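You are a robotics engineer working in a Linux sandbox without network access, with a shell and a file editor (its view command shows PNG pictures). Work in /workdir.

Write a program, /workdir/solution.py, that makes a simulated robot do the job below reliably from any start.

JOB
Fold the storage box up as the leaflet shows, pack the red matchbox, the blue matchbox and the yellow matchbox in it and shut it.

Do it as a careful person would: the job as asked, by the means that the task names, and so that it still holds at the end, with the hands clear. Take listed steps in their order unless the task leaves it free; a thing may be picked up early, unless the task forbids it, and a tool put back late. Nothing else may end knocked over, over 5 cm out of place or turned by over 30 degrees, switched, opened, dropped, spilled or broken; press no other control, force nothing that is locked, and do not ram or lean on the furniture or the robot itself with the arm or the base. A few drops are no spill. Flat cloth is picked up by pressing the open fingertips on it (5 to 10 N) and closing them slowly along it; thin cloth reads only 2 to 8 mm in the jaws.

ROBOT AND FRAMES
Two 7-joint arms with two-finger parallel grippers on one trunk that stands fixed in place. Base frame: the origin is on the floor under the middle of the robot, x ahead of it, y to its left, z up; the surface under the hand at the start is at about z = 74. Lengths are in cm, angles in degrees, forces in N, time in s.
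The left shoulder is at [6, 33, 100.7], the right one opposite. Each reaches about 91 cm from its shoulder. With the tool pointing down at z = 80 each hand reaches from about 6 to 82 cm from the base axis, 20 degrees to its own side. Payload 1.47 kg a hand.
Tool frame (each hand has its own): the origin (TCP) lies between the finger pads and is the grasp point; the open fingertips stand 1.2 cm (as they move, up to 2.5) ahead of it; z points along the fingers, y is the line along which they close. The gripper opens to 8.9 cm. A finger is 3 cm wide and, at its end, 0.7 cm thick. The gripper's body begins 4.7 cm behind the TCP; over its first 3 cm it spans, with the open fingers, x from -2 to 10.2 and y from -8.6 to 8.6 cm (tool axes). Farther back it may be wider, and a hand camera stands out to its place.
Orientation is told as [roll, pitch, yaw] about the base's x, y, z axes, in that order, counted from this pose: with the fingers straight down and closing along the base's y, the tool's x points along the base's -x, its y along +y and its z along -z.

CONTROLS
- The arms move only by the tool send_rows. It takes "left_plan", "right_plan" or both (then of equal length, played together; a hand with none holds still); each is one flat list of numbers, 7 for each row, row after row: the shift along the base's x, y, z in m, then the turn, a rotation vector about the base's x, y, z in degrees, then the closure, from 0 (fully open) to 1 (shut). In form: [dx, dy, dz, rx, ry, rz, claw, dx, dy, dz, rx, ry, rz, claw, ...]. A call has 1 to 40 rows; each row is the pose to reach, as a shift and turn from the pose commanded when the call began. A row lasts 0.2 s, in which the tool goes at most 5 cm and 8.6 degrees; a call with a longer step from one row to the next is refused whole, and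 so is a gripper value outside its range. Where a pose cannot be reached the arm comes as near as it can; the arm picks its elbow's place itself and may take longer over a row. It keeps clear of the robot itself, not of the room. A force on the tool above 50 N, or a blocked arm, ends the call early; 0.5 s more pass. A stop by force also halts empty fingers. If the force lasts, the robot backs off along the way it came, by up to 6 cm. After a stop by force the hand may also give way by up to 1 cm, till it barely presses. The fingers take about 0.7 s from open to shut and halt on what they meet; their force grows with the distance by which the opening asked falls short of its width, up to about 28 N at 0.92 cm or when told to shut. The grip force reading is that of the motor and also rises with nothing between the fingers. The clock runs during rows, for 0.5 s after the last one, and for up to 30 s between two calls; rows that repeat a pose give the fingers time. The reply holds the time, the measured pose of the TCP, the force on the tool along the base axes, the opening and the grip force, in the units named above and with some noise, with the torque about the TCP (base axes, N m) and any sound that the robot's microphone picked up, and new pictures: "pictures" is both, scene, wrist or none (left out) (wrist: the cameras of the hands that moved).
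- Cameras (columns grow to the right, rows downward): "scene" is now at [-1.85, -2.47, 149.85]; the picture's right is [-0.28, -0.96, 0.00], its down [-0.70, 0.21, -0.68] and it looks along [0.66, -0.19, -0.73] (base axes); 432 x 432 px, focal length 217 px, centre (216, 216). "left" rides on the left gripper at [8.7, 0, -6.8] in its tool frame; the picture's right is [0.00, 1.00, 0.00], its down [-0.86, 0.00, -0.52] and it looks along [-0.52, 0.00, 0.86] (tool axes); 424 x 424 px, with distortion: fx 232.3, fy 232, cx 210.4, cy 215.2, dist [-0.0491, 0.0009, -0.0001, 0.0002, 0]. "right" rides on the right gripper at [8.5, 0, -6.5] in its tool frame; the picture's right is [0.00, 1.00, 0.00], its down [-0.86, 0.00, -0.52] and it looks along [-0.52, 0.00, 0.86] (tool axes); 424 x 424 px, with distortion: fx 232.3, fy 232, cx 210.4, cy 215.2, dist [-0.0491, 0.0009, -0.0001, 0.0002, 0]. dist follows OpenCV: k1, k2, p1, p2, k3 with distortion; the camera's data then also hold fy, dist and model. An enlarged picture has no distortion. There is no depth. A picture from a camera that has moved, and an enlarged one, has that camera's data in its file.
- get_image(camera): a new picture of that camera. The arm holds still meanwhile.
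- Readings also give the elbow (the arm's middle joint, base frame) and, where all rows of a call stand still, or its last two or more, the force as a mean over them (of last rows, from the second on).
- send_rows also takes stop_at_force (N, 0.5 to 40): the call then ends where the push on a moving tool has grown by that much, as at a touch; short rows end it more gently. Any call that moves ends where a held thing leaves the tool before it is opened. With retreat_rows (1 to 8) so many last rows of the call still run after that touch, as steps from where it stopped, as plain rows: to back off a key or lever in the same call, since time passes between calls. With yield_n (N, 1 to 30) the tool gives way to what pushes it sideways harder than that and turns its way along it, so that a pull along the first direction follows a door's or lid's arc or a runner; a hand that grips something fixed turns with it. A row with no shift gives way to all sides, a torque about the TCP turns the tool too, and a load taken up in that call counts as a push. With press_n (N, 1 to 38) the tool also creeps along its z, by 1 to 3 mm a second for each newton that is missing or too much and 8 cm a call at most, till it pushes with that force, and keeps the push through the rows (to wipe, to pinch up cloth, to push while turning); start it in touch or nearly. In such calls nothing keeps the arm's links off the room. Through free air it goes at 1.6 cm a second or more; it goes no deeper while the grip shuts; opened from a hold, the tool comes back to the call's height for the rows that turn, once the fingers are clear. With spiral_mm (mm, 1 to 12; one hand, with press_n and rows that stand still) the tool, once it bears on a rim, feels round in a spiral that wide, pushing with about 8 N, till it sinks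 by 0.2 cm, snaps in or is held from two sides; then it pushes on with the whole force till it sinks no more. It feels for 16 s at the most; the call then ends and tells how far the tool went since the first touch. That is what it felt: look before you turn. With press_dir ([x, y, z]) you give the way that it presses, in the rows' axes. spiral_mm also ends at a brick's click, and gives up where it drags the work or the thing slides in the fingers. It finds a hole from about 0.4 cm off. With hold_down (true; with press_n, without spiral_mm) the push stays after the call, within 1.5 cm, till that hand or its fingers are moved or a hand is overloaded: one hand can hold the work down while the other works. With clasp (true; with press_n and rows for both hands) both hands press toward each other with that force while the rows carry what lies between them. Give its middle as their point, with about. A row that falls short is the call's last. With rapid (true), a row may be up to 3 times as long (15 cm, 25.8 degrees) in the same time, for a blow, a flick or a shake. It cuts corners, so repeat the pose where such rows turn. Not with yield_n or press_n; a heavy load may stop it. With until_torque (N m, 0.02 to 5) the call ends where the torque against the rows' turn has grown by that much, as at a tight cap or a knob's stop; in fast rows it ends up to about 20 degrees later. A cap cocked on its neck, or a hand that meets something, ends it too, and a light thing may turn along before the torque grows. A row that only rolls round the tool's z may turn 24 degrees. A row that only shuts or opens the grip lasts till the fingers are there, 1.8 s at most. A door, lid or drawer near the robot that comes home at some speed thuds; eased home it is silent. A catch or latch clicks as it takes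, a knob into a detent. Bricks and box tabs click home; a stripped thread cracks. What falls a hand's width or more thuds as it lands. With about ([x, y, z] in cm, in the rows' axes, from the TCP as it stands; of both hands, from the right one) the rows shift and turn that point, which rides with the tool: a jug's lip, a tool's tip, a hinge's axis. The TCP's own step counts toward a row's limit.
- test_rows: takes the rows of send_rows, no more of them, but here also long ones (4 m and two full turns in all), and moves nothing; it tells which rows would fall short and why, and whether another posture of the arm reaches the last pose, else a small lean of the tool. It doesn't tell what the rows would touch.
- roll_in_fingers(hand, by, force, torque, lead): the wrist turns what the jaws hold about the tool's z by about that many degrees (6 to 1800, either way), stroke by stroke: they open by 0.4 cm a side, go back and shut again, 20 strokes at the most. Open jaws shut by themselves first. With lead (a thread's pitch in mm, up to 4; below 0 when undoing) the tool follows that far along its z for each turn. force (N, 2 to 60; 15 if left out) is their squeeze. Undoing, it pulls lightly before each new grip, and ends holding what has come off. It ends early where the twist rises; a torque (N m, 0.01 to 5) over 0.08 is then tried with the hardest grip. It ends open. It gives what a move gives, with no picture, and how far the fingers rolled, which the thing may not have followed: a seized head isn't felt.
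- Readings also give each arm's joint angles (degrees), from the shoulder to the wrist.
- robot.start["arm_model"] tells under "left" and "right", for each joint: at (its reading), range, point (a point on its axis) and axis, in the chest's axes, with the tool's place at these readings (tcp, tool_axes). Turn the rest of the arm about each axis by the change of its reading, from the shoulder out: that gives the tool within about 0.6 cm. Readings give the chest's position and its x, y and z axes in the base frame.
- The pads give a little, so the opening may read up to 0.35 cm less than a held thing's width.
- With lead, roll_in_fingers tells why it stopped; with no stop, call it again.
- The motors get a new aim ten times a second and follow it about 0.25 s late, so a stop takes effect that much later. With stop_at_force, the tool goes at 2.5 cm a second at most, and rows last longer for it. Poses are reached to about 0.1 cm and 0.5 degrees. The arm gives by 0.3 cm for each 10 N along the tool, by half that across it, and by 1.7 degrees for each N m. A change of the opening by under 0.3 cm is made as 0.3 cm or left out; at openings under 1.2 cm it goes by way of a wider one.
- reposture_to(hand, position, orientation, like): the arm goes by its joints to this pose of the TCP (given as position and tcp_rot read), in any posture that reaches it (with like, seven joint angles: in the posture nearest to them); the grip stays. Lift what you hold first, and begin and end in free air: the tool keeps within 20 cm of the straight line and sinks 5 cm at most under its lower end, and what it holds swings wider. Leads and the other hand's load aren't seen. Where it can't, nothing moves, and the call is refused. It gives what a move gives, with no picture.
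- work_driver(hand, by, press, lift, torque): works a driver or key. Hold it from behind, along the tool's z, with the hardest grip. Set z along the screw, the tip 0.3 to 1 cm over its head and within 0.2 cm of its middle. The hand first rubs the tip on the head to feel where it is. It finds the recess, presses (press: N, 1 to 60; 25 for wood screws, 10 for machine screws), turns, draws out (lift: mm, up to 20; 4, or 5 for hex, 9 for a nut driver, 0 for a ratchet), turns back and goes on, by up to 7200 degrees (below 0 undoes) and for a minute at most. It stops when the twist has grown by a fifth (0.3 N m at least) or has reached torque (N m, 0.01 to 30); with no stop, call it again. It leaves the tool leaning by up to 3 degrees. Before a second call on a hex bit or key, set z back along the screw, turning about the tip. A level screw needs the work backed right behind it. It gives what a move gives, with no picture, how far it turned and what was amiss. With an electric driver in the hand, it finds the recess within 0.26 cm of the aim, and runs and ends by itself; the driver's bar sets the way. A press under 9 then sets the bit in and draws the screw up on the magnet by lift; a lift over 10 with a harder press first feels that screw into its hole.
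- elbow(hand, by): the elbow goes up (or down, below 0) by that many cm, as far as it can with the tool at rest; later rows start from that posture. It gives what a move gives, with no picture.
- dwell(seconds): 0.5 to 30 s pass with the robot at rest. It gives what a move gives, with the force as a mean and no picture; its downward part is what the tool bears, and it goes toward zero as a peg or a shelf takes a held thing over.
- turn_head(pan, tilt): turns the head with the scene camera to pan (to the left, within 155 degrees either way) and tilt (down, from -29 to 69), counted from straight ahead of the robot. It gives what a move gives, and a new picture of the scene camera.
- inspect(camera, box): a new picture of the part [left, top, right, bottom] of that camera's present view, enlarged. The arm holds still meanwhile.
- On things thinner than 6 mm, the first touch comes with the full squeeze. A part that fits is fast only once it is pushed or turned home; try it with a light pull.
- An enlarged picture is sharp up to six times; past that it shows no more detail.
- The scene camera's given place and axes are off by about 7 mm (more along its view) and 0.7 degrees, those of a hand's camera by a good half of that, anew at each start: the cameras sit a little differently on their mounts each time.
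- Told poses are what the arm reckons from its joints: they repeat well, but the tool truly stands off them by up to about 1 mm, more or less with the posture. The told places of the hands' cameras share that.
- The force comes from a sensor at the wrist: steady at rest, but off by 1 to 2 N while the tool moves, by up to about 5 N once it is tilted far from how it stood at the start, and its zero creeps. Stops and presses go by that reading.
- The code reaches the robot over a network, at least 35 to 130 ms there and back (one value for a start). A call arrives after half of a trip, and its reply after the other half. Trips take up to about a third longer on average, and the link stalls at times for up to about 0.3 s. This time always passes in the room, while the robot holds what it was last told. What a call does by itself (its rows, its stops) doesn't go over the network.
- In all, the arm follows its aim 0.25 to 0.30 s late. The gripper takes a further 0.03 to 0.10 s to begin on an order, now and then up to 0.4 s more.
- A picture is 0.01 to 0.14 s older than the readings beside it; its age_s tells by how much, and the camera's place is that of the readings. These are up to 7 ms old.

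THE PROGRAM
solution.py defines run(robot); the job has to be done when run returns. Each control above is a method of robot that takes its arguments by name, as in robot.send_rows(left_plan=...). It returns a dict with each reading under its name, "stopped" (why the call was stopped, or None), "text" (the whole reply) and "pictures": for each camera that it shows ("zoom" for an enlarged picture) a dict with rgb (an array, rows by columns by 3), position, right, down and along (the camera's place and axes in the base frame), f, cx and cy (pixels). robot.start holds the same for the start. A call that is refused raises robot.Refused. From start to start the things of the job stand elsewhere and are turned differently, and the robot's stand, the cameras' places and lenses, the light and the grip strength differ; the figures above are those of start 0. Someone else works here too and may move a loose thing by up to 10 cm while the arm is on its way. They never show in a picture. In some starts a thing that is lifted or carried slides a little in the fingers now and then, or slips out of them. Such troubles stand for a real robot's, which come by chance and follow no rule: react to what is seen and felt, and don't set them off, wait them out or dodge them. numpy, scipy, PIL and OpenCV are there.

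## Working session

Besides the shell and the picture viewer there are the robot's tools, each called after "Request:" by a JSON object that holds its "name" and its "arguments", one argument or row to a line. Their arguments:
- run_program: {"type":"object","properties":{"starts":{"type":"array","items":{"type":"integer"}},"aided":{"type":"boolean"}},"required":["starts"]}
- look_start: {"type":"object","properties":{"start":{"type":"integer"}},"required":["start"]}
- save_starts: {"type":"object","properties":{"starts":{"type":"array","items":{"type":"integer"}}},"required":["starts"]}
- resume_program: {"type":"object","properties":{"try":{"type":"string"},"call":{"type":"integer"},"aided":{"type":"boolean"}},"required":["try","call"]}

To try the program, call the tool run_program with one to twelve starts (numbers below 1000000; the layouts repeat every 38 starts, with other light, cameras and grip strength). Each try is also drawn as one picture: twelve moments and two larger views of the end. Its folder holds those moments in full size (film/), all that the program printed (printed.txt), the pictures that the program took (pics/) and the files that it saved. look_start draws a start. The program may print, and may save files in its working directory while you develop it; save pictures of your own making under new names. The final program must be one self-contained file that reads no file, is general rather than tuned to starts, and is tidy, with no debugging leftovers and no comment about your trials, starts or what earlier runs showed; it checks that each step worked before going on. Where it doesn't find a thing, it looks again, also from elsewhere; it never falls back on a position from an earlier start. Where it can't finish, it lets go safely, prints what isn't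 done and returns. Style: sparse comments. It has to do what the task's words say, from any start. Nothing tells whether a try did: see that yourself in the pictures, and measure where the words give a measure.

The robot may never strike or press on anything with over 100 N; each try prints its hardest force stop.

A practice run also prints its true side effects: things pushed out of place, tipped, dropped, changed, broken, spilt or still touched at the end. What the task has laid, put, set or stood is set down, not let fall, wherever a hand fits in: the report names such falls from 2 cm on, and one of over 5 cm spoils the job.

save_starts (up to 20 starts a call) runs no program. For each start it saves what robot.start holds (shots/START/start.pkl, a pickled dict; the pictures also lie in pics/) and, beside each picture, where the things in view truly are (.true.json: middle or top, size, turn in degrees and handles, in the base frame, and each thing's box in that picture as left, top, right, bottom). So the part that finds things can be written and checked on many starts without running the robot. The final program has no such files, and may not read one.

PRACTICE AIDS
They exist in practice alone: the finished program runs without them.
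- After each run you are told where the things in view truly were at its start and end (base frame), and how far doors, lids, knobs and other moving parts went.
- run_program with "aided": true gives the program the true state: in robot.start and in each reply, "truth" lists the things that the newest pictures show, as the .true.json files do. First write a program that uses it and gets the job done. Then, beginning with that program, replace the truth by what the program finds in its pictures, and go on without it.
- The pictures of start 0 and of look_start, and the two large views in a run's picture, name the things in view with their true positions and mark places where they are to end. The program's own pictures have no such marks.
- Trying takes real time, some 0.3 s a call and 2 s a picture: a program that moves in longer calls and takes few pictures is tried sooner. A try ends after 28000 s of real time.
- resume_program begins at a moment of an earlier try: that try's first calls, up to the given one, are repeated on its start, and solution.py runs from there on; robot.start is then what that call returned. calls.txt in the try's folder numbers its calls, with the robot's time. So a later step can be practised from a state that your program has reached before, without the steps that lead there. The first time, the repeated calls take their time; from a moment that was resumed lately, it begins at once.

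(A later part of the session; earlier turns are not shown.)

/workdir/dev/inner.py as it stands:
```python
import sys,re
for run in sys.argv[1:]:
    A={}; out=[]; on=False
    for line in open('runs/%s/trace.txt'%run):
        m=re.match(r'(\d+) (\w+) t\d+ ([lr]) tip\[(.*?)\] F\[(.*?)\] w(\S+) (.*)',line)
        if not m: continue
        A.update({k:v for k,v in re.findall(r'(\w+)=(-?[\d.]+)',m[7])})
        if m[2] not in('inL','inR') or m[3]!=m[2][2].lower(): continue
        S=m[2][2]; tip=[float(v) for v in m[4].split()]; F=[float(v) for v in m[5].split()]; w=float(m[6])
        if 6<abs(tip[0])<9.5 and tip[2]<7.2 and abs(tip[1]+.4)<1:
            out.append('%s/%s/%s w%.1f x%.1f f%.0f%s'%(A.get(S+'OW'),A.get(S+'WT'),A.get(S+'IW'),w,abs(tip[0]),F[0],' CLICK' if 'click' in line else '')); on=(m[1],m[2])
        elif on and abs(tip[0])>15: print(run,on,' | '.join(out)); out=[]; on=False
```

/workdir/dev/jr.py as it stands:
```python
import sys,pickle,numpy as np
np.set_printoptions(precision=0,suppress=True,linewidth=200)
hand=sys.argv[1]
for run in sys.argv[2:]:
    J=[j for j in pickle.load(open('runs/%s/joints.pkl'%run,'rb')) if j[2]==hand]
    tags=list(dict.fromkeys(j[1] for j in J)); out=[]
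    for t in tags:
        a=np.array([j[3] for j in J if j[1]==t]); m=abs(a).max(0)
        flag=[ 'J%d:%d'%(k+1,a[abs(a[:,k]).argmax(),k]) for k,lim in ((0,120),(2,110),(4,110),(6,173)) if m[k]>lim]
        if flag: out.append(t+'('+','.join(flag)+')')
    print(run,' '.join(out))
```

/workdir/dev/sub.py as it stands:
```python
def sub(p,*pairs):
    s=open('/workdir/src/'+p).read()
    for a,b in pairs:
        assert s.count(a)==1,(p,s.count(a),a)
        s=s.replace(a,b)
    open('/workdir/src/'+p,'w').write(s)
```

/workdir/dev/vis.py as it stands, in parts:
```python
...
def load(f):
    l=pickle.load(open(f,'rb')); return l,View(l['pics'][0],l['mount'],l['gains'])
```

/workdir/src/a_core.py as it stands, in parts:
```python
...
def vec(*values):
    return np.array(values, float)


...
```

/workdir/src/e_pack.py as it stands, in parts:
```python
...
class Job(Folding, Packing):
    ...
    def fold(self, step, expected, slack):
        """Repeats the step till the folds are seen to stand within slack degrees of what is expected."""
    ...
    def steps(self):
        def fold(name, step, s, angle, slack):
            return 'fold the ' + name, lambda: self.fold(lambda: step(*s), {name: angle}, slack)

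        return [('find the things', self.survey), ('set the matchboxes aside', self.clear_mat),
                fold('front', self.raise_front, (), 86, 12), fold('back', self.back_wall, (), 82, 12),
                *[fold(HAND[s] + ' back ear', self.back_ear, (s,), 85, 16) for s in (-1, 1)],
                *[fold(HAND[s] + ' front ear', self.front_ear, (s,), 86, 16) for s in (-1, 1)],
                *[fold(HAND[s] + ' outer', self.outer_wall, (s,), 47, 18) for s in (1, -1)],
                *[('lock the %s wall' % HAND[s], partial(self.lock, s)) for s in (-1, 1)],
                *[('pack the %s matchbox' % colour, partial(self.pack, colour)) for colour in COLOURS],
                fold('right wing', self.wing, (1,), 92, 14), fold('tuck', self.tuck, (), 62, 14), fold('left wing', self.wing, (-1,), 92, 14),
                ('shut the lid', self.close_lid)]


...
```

```bash
cd /workdir; grep -n "pack3" runs/068_start19/trace.txt | cut -c1-170 | head -40; sed -n '/^class View/,/^def placed/p' src/b2_see.py; ls runs/068_start19/look_4*
```

```text
407:# 399 pack3 t767
408:400 pack3 t769 r tip[22.1 -5.  17. ] F[-0.2 -0.6 -0.4] w0.00  
409:401 pack3 t770 r tip[22.1 -5.  17. ] F[-0.5 -0.3 -0.6] w0.00  
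410:404 pack3 t772 r tip[35.1 -9.9  6. ] F[-0.1 -0.5 -0.5] w5.80  y[35.3, -65.2, 74.8]/180/0 
411:@ 405 pack3 spot yellow True true [35.2, -65.2, 74.8] 180.0 0 err [ 0.01 -0.04] 0
412:406 pack3 t775 r tip[ 32.9 -11.6  26. ] F[-0.1 -0.4 -0.1] w8.86  y[32.1, -64.6, 74.8]/180/0 
413:@ 407 pack3 spot yellow False true [32.1, -64.6, 74.8] 180.0 0
414:408 pack3 t777 r tip[38.6  1.  25.9] F[-0.3 -0.3 -0.5] w8.86  
415:@ 409 pack3 spot yellow False true [32.1, -64.6, 74.8] 180.0 0
416:410 pack3 t779 r tip[19.9  4.8 25.9] F[-0.4 -0.4 -0.4] w8.86  
417:@ 411 pack3 spot yellow False true [32.1, -64.6, 74.8] 180.0 0
418:412 pack3 t781 r tip[37.9 16.4 26. ] F[-0.2 -0.2  0.2] w8.86  
419:@ 413 pack3 spot yellow False true [32.1, -64.6, 74.8] 180.0 0
420:414 pack3 t784 r tip[22.5 22.7 25.9] F[ 0.1 -0.1 -0.2] w8.86  
421:@ 415 pack3 spot yellow False true [32.1, -64.6, 74.8] 180.0 0
422:416 pack3 t786 r tip[-1.7  8.7 25.9] F[ 0.  -0.4 -0.6] w8.86  
423:@ 417 pack3 spot yellow False true [32.1, -64.6, 74.8] 180.0 0
424:418 pack3 t788 r tip[ 2.3 27.3 25.9] F[-0.2 -0.4 -0.5] w8.86  
425:@ 419 pack3 spot yellow False true [32.1, -64.6, 74.8] 180.0 0
426:420 pack3 t791 r tip[-23.5  12.   25.9] F[ 0.1 -0.2  0.1] w8.86  
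427:@ 421 pack3 spot yellow False true [32.1, -64.6, 74.8] 180.0 0
428:422 pack3 t794 r tip[-17.5  28.1  25.9] F[-0.2 -0.2 -0.7] w8.86  
429:@ 423 pack3 spot yellow False true [32.1, -64.6, 74.8] 180.0 0
446:424 pack3 t795 l tip[-22.  -5.  17.] F[ 0.   0.1 -0.1] w0.00  
447:425 pack3 t797 r tip[-2.2  1.2 25.5] F[-0.  -0.1 -0.3] w8.86  
448:@ 426 pack3 box [ 43.1 -30.4] 11 err [-0.1 -0.1] 0 FW=91/90 BW=91/89 LBE=90/90 RBE=90/? LFE=90/90 RFE=90/? ROW=90/? LOW=90/90 LWT=90/89 LIW=90/91 RWT=90/89 RIW=90/?
449:427 pack3 t799 r tip[22.  -5.  17.1] F[-0.4 -0.5 -0.1] w0.00  
450:428 pack3 t800 r tip[22.  -5.  17.1] F[-0.3 -0.5 -0.4] w0.00  
451:429 pack3 t801 r tip[22.  -5.  17.1] F[-0.2 -0.3 -0.5] w0.00  
452:432 pack3 t803 r tip[ 32.6 -14.6   6.1] F[-0.1 -0.2 -0.2] w5.83  
453:@ 433 pack3 spot yellow False true [32.1, -64.6, 74.8] 180.0 0
454:434 pack3 t806 r tip[ 32.7 -11.6  26.1] F[-0.2 -0.1 -0.1] w8.86  
455:@ 435 pack3 spot yellow False true [32.1, -64.6, 74.8] 180.0 0
456:436 pack3 t808 r tip[38.5  1.  26. ] F[-0.2 -0.5 -0.5] w8.86  
457:@ 437 pack3 spot yellow False true [32.1, -64.6, 74.8] 180.0 0
458:438 pack3 t810 r tip[19.9  4.7 26.1] F[-0.3 -0.3 -0.5] w8.86  
459:@ 439 pack3 spot yellow False true [32.1, -64.6, 74.8] 180.0 0
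460:440 pack3 t813 r tip[37.9 16.3 26.1] F[-0.2 -0.4 -0.3] w8.86  
461:@ 441 pack3 spot yellow False true [32.1, -64.6, 74.8] 180.0 0
462:442 pack3 t815 r tip[22.5 22.6 26.1] F[ 0.   0.  -0.3] w8.86  
class View:
    """A picture and its camera; mount is how far that sits shifted and turned from where it is told to be."""

    def __init__(self, picture, mount=np.zeros(6), gains=1):
        self.picture, self.rgb = picture, np.float32(picture['rgb'] * gains)
        self.focal, self.centre = vec(picture['f'], picture.get('fy', picture['f'])), vec(picture['cx'], picture['cy']) - 0.5
        self.bend = picture.get('dist', (0, 0))[:2]
        self.usable = np.zeros(self.rgb.shape[:2], np.float32)
        self.usable[3:-3, 3:-3] = 1
        if 'dist' in picture:
            self.usable[372:] = self.usable[232:, :150] = self.usable[232:, 268:] = 0
        self.remount(mount)

    def remount(self, mount):
        axes = np.array([self.picture[k] for k in ('right', 'down', 'along')], float).T
        self.position, self.axes = self.picture['position'] + axes @ mount[:3], axes @ turn(*mount[3:])

    def stretched(self, xy):
        square = np.minimum((xy ** 2).sum(-1, keepdims=True), 4)
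        return 1 + self.bend[0] * square + self.bend[1] * square ** 2

    def project(self, points):
        p = (points - self.position) @ self.axes
        xy = p[..., :2] / np.maximum(p[..., 2:], 1e-3)
        return xy * self.stretched(xy) * self.focal + self.centre

    def rays(self, pixels):
        xy = seen = (pixels - self.centre) / self.focal
        for _ in range(5):
            xy = seen / self.stretched(xy)
        return np.column_stack([xy, np.ones(len(xy))]) @ self.axes.T

    def sample(self, pixels):
        """The colours at a grid of pixels, and whether each is clear of the hand and the picture's border."""
        pixels = np.float32(pixels.clip(-9, 999))
        return [cv2.remap(image, pixels, None, cv2.INTER_LINEAR) for image in (self.rgb, self.usable)]

    def from_above(self, centre, half, scale, z):
        x, y = np.meshgrid(*[c + np.arange(-half * scale, half * scale + 1) / scale for c in centre[:2]])
        rgb, usable = self.sample(self.project(np.stack([x, y, np.full_like(x, z)], -1)))
        return rgb * (usable[..., None] > 0.99), x, y


def tinted(rgb, name):
    middle, within, least, most = TINTS[name]
    hue, saturation, value = cv2.split(cv2.cvtColor(rgb / 255, cv2.COLOR_RGB2HSV))
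    return np.float32((abs(wrap(hue - middle)) <= within) & (saturation >= least) & (saturation <= most) & (value > 0.05))


def best_match(layers, scale, turns):
    """Slides and turns patterns over their maps; gives the best sum of mean values, its row, column and turn."""
    best = (-np.inf,)
    for a in turns:
        total = 0
        for image, weight, pattern, half in layers:
            x, y = np.meshgrid(*[np.arange(-int(half * scale), int(half * scale) + 1) / scale] * 2)
            kernel = np.float32(pattern(x * cos(a) + y * sin(a), y * cos(a) - x * sin(a)))
            total = total + weight * cv2.filter2D(image, -1, kernel / kernel.sum(), borderType=cv2.BORDER_CONSTANT)
        row, column = np.unravel_index(total.argmax(), total.shape)
        best = max(best, (total[row, column], row, column, a))
    return best


def flat_panel(x, y):
    return FLAT[np.clip(y * 16 + 500, 0, 999).astype(int), np.clip(x * 16 + 500, 0, 999).astype(int)]


def find_mat(views, near):
    """The borders of the green mat under the blank: edge (the table's, in front of it), back, left and right."""
    maps = [view.from_above(near, 55, 4, TABLE) for view in views]
    (_, x, y), green = maps[0], np.uint8(sum(tinted(rgb, 'green') for rgb, _, _ in maps) > 0)
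    parts, count = ndimage.label(cv2.morphologyEx(green, cv2.MORPH_OPEN, np.ones((5, 5))))
    keep = [k for k in range(1, count + 1) if (parts == k).sum() > 400 and np.hypot(x - near[0], y - near[1])[parts == k].min() < 24]
    if not keep:
        raise Trouble('the mat was not found')
    (front, back), (right, left) = (np.percentile(v[np.isin(parts, keep)], (0.2, 99.8)) for v in (x, y))
    return SimpleNamespace(edge=front - 1.6, back=back, left=left, right=right)


def find_matchbox(view, mat, colour, near, half, labelled=True):
    """[x, y, yaw of the long side] of the matchbox by its label and frame, or, lying face down, by its colour alone."""
    def rectangle(outer, inner=(-1, -1)):
        def within(u, v, size):
            return np.clip(0.5 + 8 * np.minimum(size[0] / 2 - abs(u), size[1] / 2 - abs(v)), 0, 1)
        return lambda u, v: within(u, v, outer) - within(u, v, inner)

    turns = np.arange(0, 180, 12)
    for scale in (4, 12):
        rgb, x, y = view.from_above(near, half + 5, scale, TABLE + MATCHBOX[2] - 0.4 * (not labelled))
        paint, pale = tinted(rgb, colour), tinted(rgb, 'pale')
        if colour == 'blue':  # the neighbouring mat is blue, too
            paint[y > mat.left - 1] = 0
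        if labelled:
            layers = [(paint, 0.5, rectangle(MATCHBOX, LABEL), 3.5), (pale, 0.5, rectangle(LABEL), 3.5),
                      (paint, -0.35, rectangle(MATCHBOX + 3, MATCHBOX + 1), 5.5)]
        else:
            layers = [(paint, 1, rectangle(MATCHBOX), 3.5), (paint, -0.4, rectangle(MATCHBOX + 1.6, MATCHBOX), 4.5),
                      (paint, -0.8, rectangle(MATCHBOX + 3.6, MATCHBOX + 1.6), 6)]
        score, row, column, along = best_match(layers, scale, turns)
        near, half, turns = (x[row, column], y[row, column]), 1, along + np.arange(-9, 10, 1.5)
    back, left = (mat.back + 10, mat.left + 20) if labelled else (mat.back, mat.left)
    return vec(*near, along) if score > 0.68 and mat.edge - 2 < near[0] < back and near[1] < left else None


def placed(box, angles):
runs/068_start19/look_405.pkl
runs/068_start19/look_407.pkl
runs/068_start19/look_409.pkl
runs/068_start19/look_411.pkl
runs/068_start19/look_413.pkl
runs/068_start19/look_415.pkl
runs/068_start19/look_417.pkl
runs/068_start19/look_419.pkl
runs/068_start19/look_421.pkl
runs/068_start19/look_423.pkl
runs/068_start19/look_426.pkl
runs/068_start19/look_433.pkl
runs/068_start19/look_435.pkl
runs/068_start19/look_437.pkl
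runs/068_start19/look_439.pkl
runs/068_start19/look_441.pkl
runs/068_start19/look_443.pkl
runs/068_start19/look_445.pkl
runs/068_start19/look_447.pkl
runs/068_start19/look_449.pkl
runs/068_start19/look_451.pkl
```

```bash
cd /workdir; python - <<'EOF'
import pickle,numpy as np
from PIL import Image
ims=[]
for n in (405,407):
    d=pickle.load(open('runs/068_start19/look_%d.pkl'%n,'rb')); ims.append(d['pics'][0]['rgb'])
s=pickle.load(open('shots/19/start.pkl','rb'))['pictures']['scene']['rgb'][:424,:424]
Image.fromarray(np.hstack(ims+[s]).astype('uint8')).save('tmp/a.png')
d=pickle.load(open('runs/068_start19/state_399.pkl','rb')); print(d['mat'])
for k,t in d['truth'].items():
    if 'storage' not in k: print(k,t.get('centre'),t.get('size'))
EOF
```

```text
namespace(edge=np.float64(36.691354895126196), back=np.float64(75.2913548951262), left=np.float64(-4.536240179599556), right=np.float64(-54.53624017959956))
red matchbox [44.0, -34.7, 75.0] [5.4, 3.8, 1.7]
blue matchbox [42.1, -25.8, 75.0] [5.4, 3.8, 1.7]
yellow matchbox [40.4, -66.2, 74.8] [5.4, 3.8, 1.7]
short paste brush [59.4, 1.5, 83.6] [1.3, 1.3, 16.8]
yellow little drawer [51.0, 10.5, 79.2] [5.5, 7.9, 10.3]
glue pot [58.5, 1.5, 77.3] [6.4, 6.4, 6.6]
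little chest [59.5, 25.7, 78.4] [15.1, 9.6, 8.8]
leaflet [88.2, -29.5, 87.3] [42.0, 19.3, 26.5]
red little drawer [64.5, 10.0, 79.2] [5.5, 7.9, 10.3]
```

View /workdir/tmp/a.png

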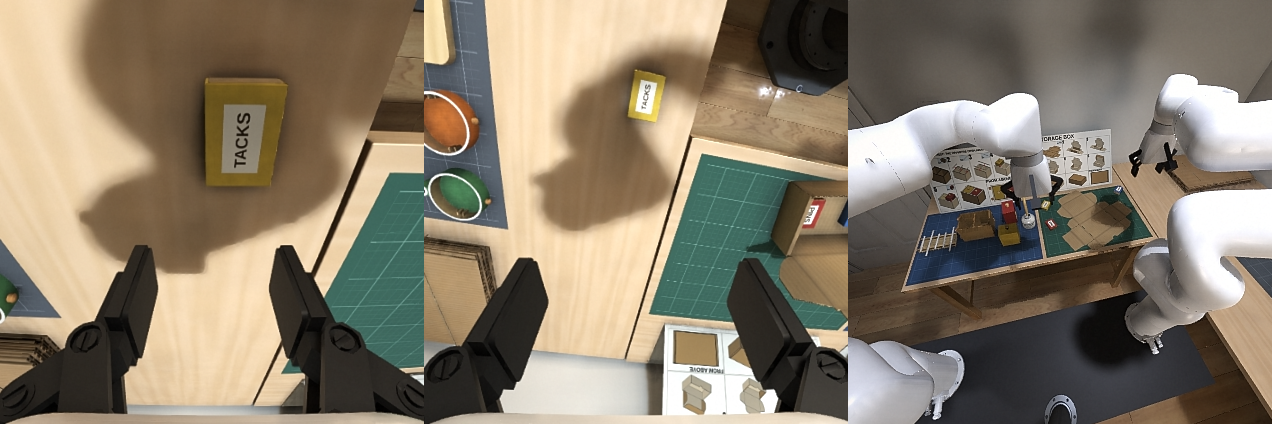

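```bash
cd /workdir; python - <<'EOF'
import sys; sys.path.insert(0,'dev')
from sub import sub
sub('b2_see.py',("""    return vec(*near, along) if score > 0.68 and mat.edge - 2 < near[0] < back and near[1] < left else None
""","""    front = mat.edge - (2 if near[1] > mat.right else 16)  # the side table runs on toward the robot
    return vec(*near, along) if score > 0.68 and front < near[0] < back and near[1] < left else None
"""))
EOF
python dev/jr.py right $(ls runs | grep ^068); python dev/jr.py left $(ls runs | grep ^068); grep -h "^!!" runs/068_*/trace.txt | grep -v "click" | cut -c1-200 | head -20
```

```text
068_start0 park(J7:174) feL(J1:-147) pack3(J3:118) shut(J1:-133)
068_start11 park(J1:-161,J3:153) front(J3:120) pack1(J7:175) pack2(J3:116,J7:175) pack3(J3:116,J7:174)
068_start16 front(J1:-138,J3:142,J7:175) pack1(J7:173)
068_start17 park(J1:-158,J3:146) front(J3:115) pack1(J7:174) pack2(J3:119,J7:175)
068_start19 front(J1:-137,J3:136) back(J1:-131,J3:123) feL(J1:-147) pack2(J3:111,J7:173)
068_start2 park(J1:-164,J3:145) pack1(J7:175) pack3(J3:128,J7:175)
068_start3 park(J1:-170,J3:143,J5:112) back(J1:-126)
068_start4 park(J7:174) inR(J7:176) pack1(J7:175) pack2(J7:174)
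068_start5 survey(J7:173) park(J7:175) pack1(J7:175)
068_start7 park(J7:175) pack1(J1:-145,J7:175) pack2(J3:121,J7:174) pack3(J3:126,J7:174)
068_start8 park(J7:175)
068_start9 park(J1:-166,J3:145) pack1(J7:175) pack3(J3:126,J7:175) wingL(J1:-150,J3:110)
068_start0 front(J7:174) feL(J7:-176) outL(J7:-176) wingL(J3:121,J7:-176)
068_start11 front(J3:139) feL(J7:-176) outL(J7:-176) wingL(J7:-176)
068_start16 front(J7:174) feL(J7:-175) outL(J7:-176) wingL(J7:-176)
068_start17 front(J7:174) feL(J7:-176) outL(J7:-176) wingL(J3:111,J7:-176)
068_start19 front(J7:175) feL(J7:-176) outL(J7:-176)
068_start2 front(J7:174) feL(J7:-176) outL(J7:-176)
068_start3 front(J3:143,J7:175) back(J7:176) beL(J5:-155,J7:174) feR(J7:173) outR(J7:175) outL(J7:175) inL(J7:174) wingR(J7:173) tuck(J7:173)
068_start4 beL(J7:-173) feL(J7:-175) outL(J7:-175) wingL(J7:-175)
068_start5 beL(J7:-175) feL(J7:-174) outL(J7:-175) wingL(J7:-175)
068_start7 front(J7:174) feL(J7:-176) outL(J7:-175) wingL(J7:-173)
068_start8 front(J3:144,J7:175) back(J7:175) beL(J5:-157,J7:173) outR(J7:173) outL(J7:175) inL(J7:175) wingR(J7:173) tuck(J7:174) wingL(J7:175)
068_start9 front(J7:174) feL(J7:-176) outL(J7:-175) wingL(J7:-176)
!! Traceback (most recent call last):
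!! Traceback (most recent call last):
```

```bash
cd /workdir; python dev/inner.py $(ls runs | grep ^068) | sed -E 's/^(\S+ \S+ \S+) ([^|]*\|){5}/\1/' | sed 's/068_start//; s/ f-\?[0-9]*//g' | cut -c1-220
```

```text
0 ('341', 'inL') 90/96/69 w1.8 x7.9 | 90/74/104 w0.8 x8.4 | 90/74/104 w0.8 x8.4 | 90/81/98 w2.5 x8.3 | 90/81/98 w0.0 x8.2 | 90/89/91 w0.0 x8.2 CLICK
0 ('369', 'inR') 89/97/67 w1.8 x7.8 | 89/85/96 w0.6 x8.3 | 89/88/92 w0.6 x8.3 CLICK | 89/88/92 w2.5 x8.3
11 ('364', 'inL') 89/94/71 w1.8 x7.8 | 89/87/94 w0.6 x8.3 | 89/87/94 w0.6 x8.4 | 89/87/94 w0.6 x8.3 | 89/87/92 w2.5 x8.3 | 89/87/92 w0.0 x8.2 | 90/89/90 w0.0 x8.1 CLICK
11 ('392', 'inR') 89/98/67 w1.8 x7.8 | 89/81/100 w0.6 x8.3 | 89/88/92 w0.6 x8.3 CLICK | 89/88/92 w2.5 x8.3
16 ('377', 'inL') 90/102/58 w2.1 x7.6 | 89/100/64 w1.9 x7.8 | 89/82/88 w1.4 x8.1 | 89/82/89 w1.4 x8.2 | 89/84/96 w2.5 x8.3 | 89/84/96 w0.0 x8.2 | 90/89/91 w0.0 x8.1 CLICK
16 ('416', 'inR') 90/99/64 w1.9 x7.8 | 90/74/104 w0.8 x8.3 | 90/74/104 w0.8 x8.4 | 90/74/105 w2.5 x8.3 | 90/74/105 w0.0 x8.3 | 90/74/105 w0.0 x8.3 | 90/74/105 w2.5 x8.4 | 90/71/109 w0.6 x8.3 | 90/79/100 w2.5 x8.4 | 90/79
17 ('321', 'inL') 89/98/67 w1.9 x7.9 | 89/74/104 w0.9 x8.4 | 89/74/104 w0.9 x8.4 | 89/81/98 w2.5 x8.3 | 89/81/98 w0.0 x8.3 | 89/88/91 w0.0 x8.2 CLICK
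17 ('350', 'inR') 90/96/69 w1.8 x7.8 | 90/88/92 w0.7 x8.4 | 90/88/92 w0.7 x8.4 | 90/88/92 w0.7 x8.3 | 90/88/92 w2.5 x8.3
19 ('314', 'inL') 89/91/76 w1.7 x7.8 | 89/80/101 w0.7 x8.2 | 89/84/96 w0.7 x8.2 | 89/86/94 w2.5 x8.3 | 89/86/94 w0.0 x8.2 | 90/88/91 w0.0 x8.0 CLICK
19 ('346', 'inR') 90/104/58 w2.0 x7.7 | 89/101/63 w1.9 x7.9 | 89/84/86 w1.4 x8.2 | 89/73/107 w0.7 x8.4 | 89/82/97 w2.5 x8.3 | 89/82/97 w0.0 x8.2 | 89/89/91 w0.0 x8.2 CLICK
2 ('343', 'inL') 89/100/64 w1.9 x7.8 | 89/74/105 w0.8 x8.3 | 89/88/93 w0.6 x8.4 | 89/88/91 w2.5 x8.3 | 89/88/91 w0.0 x8.2 | 90/90/90 w0.0 x8.1 CLICK
2 ('374', 'inR') 89/96/70 w1.8 x7.9 | 89/75/106 w0.6 x8.4 | 89/75/106 w0.6 x8.4 | 89/82/97 w2.5 x8.2 | 89/82/97 w0.0 x8.2 | 89/88/91 w0.0 x8.1 CLICK
3 ('338', 'inL') 90/103/58 w2.0 x7.6 | 90/96/70 w1.8 x7.8 | 90/86/95 w0.6 x8.3 | 90/88/93 w0.6 x8.3 CLICK | 90/88/93 w2.5 x8.3
3 ('370', 'inR') 90/102/60 w2.0 x7.6 | 90/78/94 w1.2 x8.0 | 90/77/103 w0.6 x8.3 | 90/77/103 w0.6 x8.3 | 90/82/97 w2.5 x8.3 | 90/82/97 w0.0 x8.2 | 90/89/91 w0.0 x8.2 CLICK
4 ('368', 'inL') 89/87/81 w1.6 x7.9 | 89/74/107 w0.7 x8.3 | 90/74/107 w0.7 x8.3 | 90/81/98 w2.5 x8.4 | 90/81/98 w0.0 x8.3 | 90/88/91 w0.0 x8.2 CLICK
4 ('400', 'inR') 90/103/60 w2.0 x7.6 | 89/94/71 w1.8 x7.8 | 89/82/98 w0.7 x8.3 | 89/85/95 w0.7 x8.3 | 89/85/94 w2.5 x8.3 | 89/85/94 w0.0 x8.2 | 89/88/91 w0.0 x8.3 CLICK
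5 ('360', 'inL') 89/92/75 w1.7 x7.8 | 89/88/92 w0.7 x8.3 CLICK | 89/88/92 w0.7 x8.3 | 89/88/92 w2.5 x8.3
5 ('389', 'inR') 89/99/65 w1.8 x7.8 | 89/88/93 w0.7 x8.4 | 89/88/93 w0.7 x8.3 | 89/89/93 w0.6 x8.4 CLICK | 89/89/93 w2.5 x8.3
7 ('340', 'inL') 89/83/88 w1.5 x8.0 | 90/76/104 w0.7 x8.3 | 90/76/104 w0.7 x8.3 | 90/81/98 w2.5 x8.2 | 90/81/98 w0.0 x8.1 | 90/88/91 w0.0 x8.1 CLICK
7 ('371', 'inR') 89/92/74 w1.7 x7.8 | 89/76/104 w0.7 x8.3 | 89/76/104 w0.7 x8.3 | 89/82/97 w2.5 x8.3 | 89/82/97 w0.0 x8.2 | 89/88/91 w0.0 x8.2 CLICK
8 ('339', 'inL') 90/97/65 w2.1 x7.6 | 89/86/82 w1.6 x8.0 | 90/84/96 w0.7 x8.3 | 90/84/96 w0.6 x8.4 | 90/85/94 w2.5 x8.3 | 90/85/94 w0.0 x8.2 | 90/89/91 w0.0 x8.0 CLICK
8 ('368', 'inR') 90/85/94 w1.3 x8.0 | 90/85/94 w1.3 x7.9 | 90/88/92 w0.7 x8.3 | 90/88/92 w0.6 x8.3 CLICK | 90/88/92 w2.5 x8.3
9 ('333', 'inL') 89/92/74 w1.7 x8.0 | 90/76/104 w0.7 x8.3 | 90/76/104 w0.6 x8.3 | 90/82/98 w2.5 x8.3 | 90/82/98 w0.0 x8.1 | 90/89/90 w0.0 x7.9 CLICK
9 ('366', 'inR') 90/101/62 w2.0 x7.6 | 90/101/62 w2.0 x7.7 | 90/77/96 w1.2 x8.0 | 90/76/104 w0.6 x8.3 | 90/76/104 w0.6 x8.3 | 90/82/98 w2.5 x8.3 | 90/82/98 w0.0 x8.2 | 90/89/91 w0.0 x8.2 CLICK
```

```bash
cd /workdir; python - <<'EOF'
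import re,glob,collections,numpy as np
D=collections.defaultdict(list)
key=dict(front='FW',back='BW',beL='LBE',beR='RBE',feL='LFE',feR='RFE',outR='ROW',outL='LOW',wingR='RLW',tuck='TF',wingL='LLW',shut='L')
for f in sorted(glob.glob('runs/068_*/trace.txt')):
    last={}; A={}
    for line in open(f):
        if line[0].isdigit(): A.update(re.findall(r'(\w+)=(-?[\d.]+)',line))
        m=re.match(r'@ \d+ (\w+) box .*',line)
        if m and m[1] in key:
            k=key[m[1]]; v=re.search(r' %s=(-?\d+)/(\S+)'%k,line)
            if v: last[m[1]]=(int(v[1]),v[2] if v[2]!='?' else '~'+A.get(k,'?'))
    for t,v in last.items(): D[t].append('%d/%s'%v)
for t in key: print(t,' '.join(D[t]))
EOF
grep -h "left the tool" runs/06[08]_*/trace.txt runs/059_*/trace.txt | awk '{print $2}' | sort | uniq -c; grep -H "left the tool" runs/06[08]_*/trace.txt runs/059_*/trace.txt | grep "park\|pack" | cut -c1-200 | head
```

```text
front 88/85 84/86 89/85 88/85 84/86 90/85 90/86 90/85 90/84 84/85 84/86 89/85
back 85/82 85/82 84/81 84/81 84/82 84/82 84/81 84/82 84/82 84/82 85/82 83/81
beL 86/85 87/84 86/86 85/85 85/85 89/87 90/88 87/85 88/84 84/83 88/88 85/84
beR 83/83 85/86 87/~82 91/~87 86/~85 86/84 84/84 85/85 87/~86 87/~86 88/~85 88/~85
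feL 89/88 89/86 84/85 86/88 89/88 88/85 87/86 87/85 88/87 88/87 88/87 87/87
feR 88/87 88/86 88/85 88/85 89/86 86/87 84/85 86/86 83/84 86/84 89/86 85/86
outR 49/46 48/47 49/45 52/46 50/47 50/48 50/47 50/48 50/47 51/47 49/45 50/47
outL 50/45 50/46 46/46 47/48 51/45 48/45 49/46 51/45 49/46 46/45 48/47 46/46
wingR 92/90 94/92 93/90 93/91 91/89 91/88 93/90 92/90 92/90 94/89 93/92
tuck 61/62 59/62 61/61 60/62 61/62 59/62 59/62 61/62 60/61 60/61 60/62
wingL 94/91 94/91 95/92 95/90 95/92 95/93 94/91 97/92 96/92 92/89 93/92
shut 94/92 93/92 90/92 89/92 91/92 93/92 93/92 93/92 93/92 94/92 91/92
     31 back
     10 front
     12 inL
     15 inR
      1 pack1
      2 pack3
     15 park
     28 shut
runs/060_start1/trace.txt:31 park t54 r tip[5.  2.3 3.8] F[0.1 0.3 0. ] w8.88  w 1 (right hand): the held thing left the tool; the commanded pose is now the measured one
runs/060_start13/trace.txt:33 park t60 r tip[-5.8  1.   3.9] F[-0.1  0.3  0.1] w8.88  w 1 (right hand): the held thing left the tool; the commanded pose is now the measured one
runs/060_start13/trace.txt:489 pack3 t976 r tip[14.  -2.   7.8] F[ 0.3 -0.8 -0.6] w3.12  y[49.5, -42.4, 74.8]/-170/0 w 3 (right hand): the held thing left the tool; the commanded pose is now the measu
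runs/060_start16/trace.txt:45 park t80 r tip[-1.9 -2.8  3.7] F[-0.3 -0.1  0.2] w8.88  w 1 (right hand): the held thing left the tool; the commanded pose is now the measured one
runs/060_start18/trace.txt:33 park t63 r tip[-4.3  0.8  3.9] F[ 0.1 -0.1  0. ] w8.90  w 1 (right hand): the held thing left the tool; the commanded pose is now the measured one
runs/060_start3/trace.txt:30 park t55 r tip[5.5 0.3 3.8] F[-0.1 -0.1  0.4] w8.83  w 1 (right hand): the held thing left the tool; the commanded pose is now the measured one
runs/068_start0/trace.txt:60 park t90 r tip[-6.6 -0.   3.8] F[-0.1  0.7  0. ] w8.88 yaw=-2 w 1 (right hand): the held thing left the tool; the commanded pose is now the measured one
runs/068_start0/trace.txt:433 pack3 t800 r tip[26.6 -6.9  3.5] F[-0.4  0.4  0.4] w3.16  y[41.5, -65.1, 74.8]/-179/0 w 4 (right hand): the held thing left the tool; the commanded pose is now the measur
runs/068_start16/trace.txt:20 park t30 r tip[28.5  4.2  2.7] F[-0.3 -0.2  0. ] w3.15  b[72.3, -48.9, 74.8]/120/0 w 7 (right hand): the held thing left the tool; the commanded pose is now the measured 
runs/068_start16/trace.txt:78 park t129 r tip[-1.9 -2.8  3.7] F[-0.1  0.1 -0.6] w8.88  w 1 (right hand): the held thing left the tool; the commanded pose is now the measured one
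```

```bash
cd /workdir; sed -n '1,21p' src/b2_see.py; sed -n '/^def placed/,/^def measure_box/p' src/b2_see.py
```

```text
# ---------------------------------------------------------------- seeing

def outline_marks():
    """Points along every panel's outline as [panel, x, y, inward x, inward y], and a map of the flat blank."""
    marks, flat = [], np.full((1000, 1000), -1, np.int8)
    for k, (*_, outline) in enumerate(PANELS.values()):
        corners = np.array(outline, float)
        cv2.fillPoly(flat, [np.int32(16 * (corners * 16 + 499.5))], k, shift=4)
        sense = np.sign(cv2.contourArea(np.float32(corners), True))
        for a, b in zip(corners, np.roll(corners, -1, 0)):
            n, (x, y) = int(norm(b - a) / 0.45), (b - a) / max(norm(b - a), 1e-9)
            marks += [(k, *(a + (b - a) * i / n), -sense * y, sense * x) for i in range(1, n)]
    return np.array(marks), flat


MARKS, FLAT = outline_marks()
CARD, GREEN = vec(1.21, 1.01, 0.78), vec(-0.93, 1.07, 0.07)
TINTS = dict(red=(-2, 16, 0.45, 1), yellow=(47, 11, 0.56, 1), blue=(218, 20, 0.35, 1), green=(155, 35, 0.2, 1), pale=(0, 180, 0, 0.4))


def placed(box, angles):
    """The panels' turns and shifts in the base frame; a barely raised back wall leaves the lid lying and the floor tipped."""
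    axes, shifts = map(np.array, zip(*folded(angles).values()))
    back = angles.get('back', 0)
    tipped = box.axes @ turn(-back * (back < 32), 0, 0)
    return tipped @ axes, box.at(0, HALF, 0) + (shifts - (0, HALF, 0)) @ tipped.T


def carried(axes, shifts, marks, offset=0, height=THICK / 2):
    panel = marks[:, 0].astype(int)
    flat = np.column_stack([marks[:, 1:3] + offset, np.full(len(marks), height)])
    return np.einsum('nij,nj->ni', axes[panel], flat) + shifts[panel]


def panel_at(view, axes, shifts, pixels):
    """Which panel the camera would see at each pixel; -1 for none."""
    start, ways = np.einsum('kij,ki->kj', axes, view.position - shifts)[:, None], view.rays(pixels) @ axes
    depth = (THICK / 2 - start[..., 2]) / (ways[..., 2] + 1e-9)
    hit = start + depth[..., None] * ways
    depth[(flat_panel(hit[..., 0], hit[..., 1]) != np.arange(len(axes))[:, None]) | (depth < 0)] = np.inf
    return np.where(np.isfinite(depth.min(0)), depth.argmin(0), -1)


def find_box(view, guess, angles, half, turns):
    """The rough place of the box: card within its outline as the camera sees it, and mat around that."""
    rgb, x, y = view.from_above(guess.origin, half, 1.5, TABLE)
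    warmth = np.clip(1 + 12 * (rgb[..., 0] - rgb[..., 1]) / (rgb.mean(2) + 8), -1, 1) * rgb.any(2)
    u, v = np.mgrid[-36:36:0.5, -36:36:0.5]
    ground = guess.origin + np.stack([-v, u, 0 * u], -1).reshape(-1, 3) @ guess.axes.T
    card = panel_at(view, *placed(guess, angles), view.project(ground)).reshape(u.shape) >= 0
    layers = [(warmth, weight, lambda u, v, mask=mask: ndimage.map_coordinates(mask, (2 * u + 72, 2 * v + 72), order=0), 32)
              for weight, mask in ((0.5, card), (-0.5, ndimage.binary_dilation(card, iterations=6) & ~card))]
    score, row, column, turned = best_match(layers, 1.5, guess.turned + turns)
    return Frame(x[row, column], y[row, column], turned) if score > 0.3 else None


def card_gains(views, box):
    """The gains for red, green and blue that take the camera's colour cast off the flat blank."""
    points = carried(*placed(box, {}), MARKS, MARKS[:, 3:])[None]
    seen = np.concatenate([rgb[usable > 0.99] for rgb, usable in (view.sample(view.project(points)) for view in views)])
    seen = seen[seen.sum(1) >= np.median(seen.sum(1))]
    return CARD / np.median(seen / seen.mean(1, keepdims=True), 0)


def find_edges(view, box, angles, reach):
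    """The outline points that should show, each with its normal and the best edge within reach pixels along that."""
    axes, shifts = placed(box, angles)
    pixels, ahead, inward, face = (view.project(carried(axes, shifts, MARKS, *at)) for at in (
        (), (0.1 * MARKS[:, :2:-1] * (1, -1),), (0.1 * MARKS[:, 3:],), (0, THICK)))
    normals = (ahead - pixels)[:, ::-1] * (1, -1)
    normals *= (np.sign(((pixels - inward) * normals).sum(1)) / (norm(normals, axis=1) + 1e-9))[:, None]
    own, (inner, outer) = MARKS[:, 0].astype(int), (panel_at(view, axes, shifts, pixels + k * normals) for k in (-0.8, 0.8))
    rim = outer < 0
    shows = (inner == own) & (rim | (abs((axes[own, :, 2] * axes[outer, :, 2]).sum(1)) < 0.85))
    thickness = abs(((face - pixels) * normals).sum(1)) * rim
    offsets = np.arange(-reach - 2.5, reach + 2.6, 0.5)
    rgb, usable = view.sample(pixels[:, None] + (offsets + thickness[:, None])[..., None] * normals[:, None])
    light = ndimage.uniform_filter1d(rgb.mean(2), 9, axis=1) + 8
    greener, brighter = (ndimage.gaussian_filter1d(rgb @ mix, 1.8, axis=1, order=1) / light for mix in (GREEN, (0.33,) * 3))
    shading, green = np.tanh(abs(brighter) / 0.06), rgb @ GREEN > 0.2 * light
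    strength = np.where(rim[:, None], np.maximum(np.tanh(greener / 0.04), 0.75 * shading * (greener > -0.012) * ~green), shading)[:, 4:-4]
    offsets, rows = offsets[4:-4], np.arange(len(MARKS))
    crest = (strength >= np.roll(strength, 1, 1)) & (strength >= np.roll(strength, -1, 1))
    peak = ((strength + crest) * (1 - 0.15 * abs(offsets) / reach))[:, 1:-1].argmax(1) + 1
    before, top, after = (strength[rows, peak + k] for k in (-1, 0, 1))
    shift = offsets[peak] + np.clip(0.25 * (after - before) / np.maximum(2 * top - before - after, 1e-3), -0.5, 0.5)
    keep = shows & (usable.min(1) > 0.99)
    return SimpleNamespace(marks=MARKS[keep], normals=normals[keep], rim=rim[keep], shift=shift[keep], strength=top[keep],
                           pixels=(pixels + shift[:, None] * normals)[keep], on_mat=green[keep, :3].all(1))


def fit(views, box, angles, free, reaches, mount=None):
    """Moves the box and its free folds (and, given a mount, the camera) till the outlines lie on the pictures' edges."""
    first = vec(*box.origin[:2], box.turned, *[angles.get(name, 0) for name in free], *([] if mount is None else mount))
    doubt = vec(2, 2, 6, *[4] * len(free), *([] if mount is None else (0.4, 0.4, 0.8, 0.4, 0.4, 0.4)))

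    def state(x):
        for view in views * (mount is not None):
            view.remount(x[-6:])
        return Frame(*x[:3]), {**angles, **dict(zip(free, x[3:]))}

    def errors(x):
        axes, shifts = placed(*state(x))
        return np.concatenate([((view.project(carried(axes, shifts, e.marks)) - e.pixels) * e.normals).sum(1) for view, e in zip(views, edges)])

    x = first
    for reach in reaches:
        edges = [find_edges(view, *state(x), reach) for view in views]
        trust = np.concatenate([e.strength ** 2 * np.where(e.rim, 1, 0.4 * (reach < 4)) for e in edges])
        error = errors(x)
        slope = np.column_stack([(errors(x + 0.01 * step) - error) / 0.01 for step in np.diag(doubt)])
        change = np.zeros(len(x))
        for scale in np.geomspace(reach, reach / 5, 6):
            weighted = slope.T * trust / (1 + ((error + slope @ change) / scale) ** 2) ** 2
            change = np.linalg.solve(weighted @ slope + np.eye(len(x)), (first - x) / doubt - weighted @ error)
        x = x + change * doubt
    return (*state(x), x[-6:])


def borne_out(view, box, angles):
    edges = find_edges(view, box, angles, 1.5)
    return len(edges.rim) > 60 and edges.strength.mean() > 0.5 and edges.on_mat[edges.rim].mean() < 0.15


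def best_angle(view, box, angles, name):
    def score(a):
        edges = find_edges(view, box, {**angles, name: a}, 1.5)
        return (edges.strength - 0.45 - edges.on_mat).sum() + 4 * (abs(a - angles[name]) < 7)

    return max(range(-4, 105, 2 if name in ('back', 'lid') else 4), key=score)


def measure_box(view, box, angles, doubtful=()):
```

```bash
cd /workdir; python - <<'EOF'
import sys; sys.path.insert(0,'dev')
from sub import sub
sub('e_pack.py',("fold('right wing', self.wing, (1,), 92, 14), fold('tuck', self.tuck, (), 62, 14), fold('left wing', self.wing, (-1,), 92, 14),","fold('right wing', self.wing, (1,), 92, 8), fold('tuck', self.tuck, (), 62, 12), fold('left wing', self.wing, (-1,), 92, 8),"))
EOF
cat src/[a-e]*_*.py > solution.py; python -c "import solution" && echo built; python -m pyflakes solution.py 2>&1 | head; wc solution.py; cp solution.py dev/final_069.py
```

```text
built
python3.13: No module named pyflakes
 1310  8061 62114 solution.py
```

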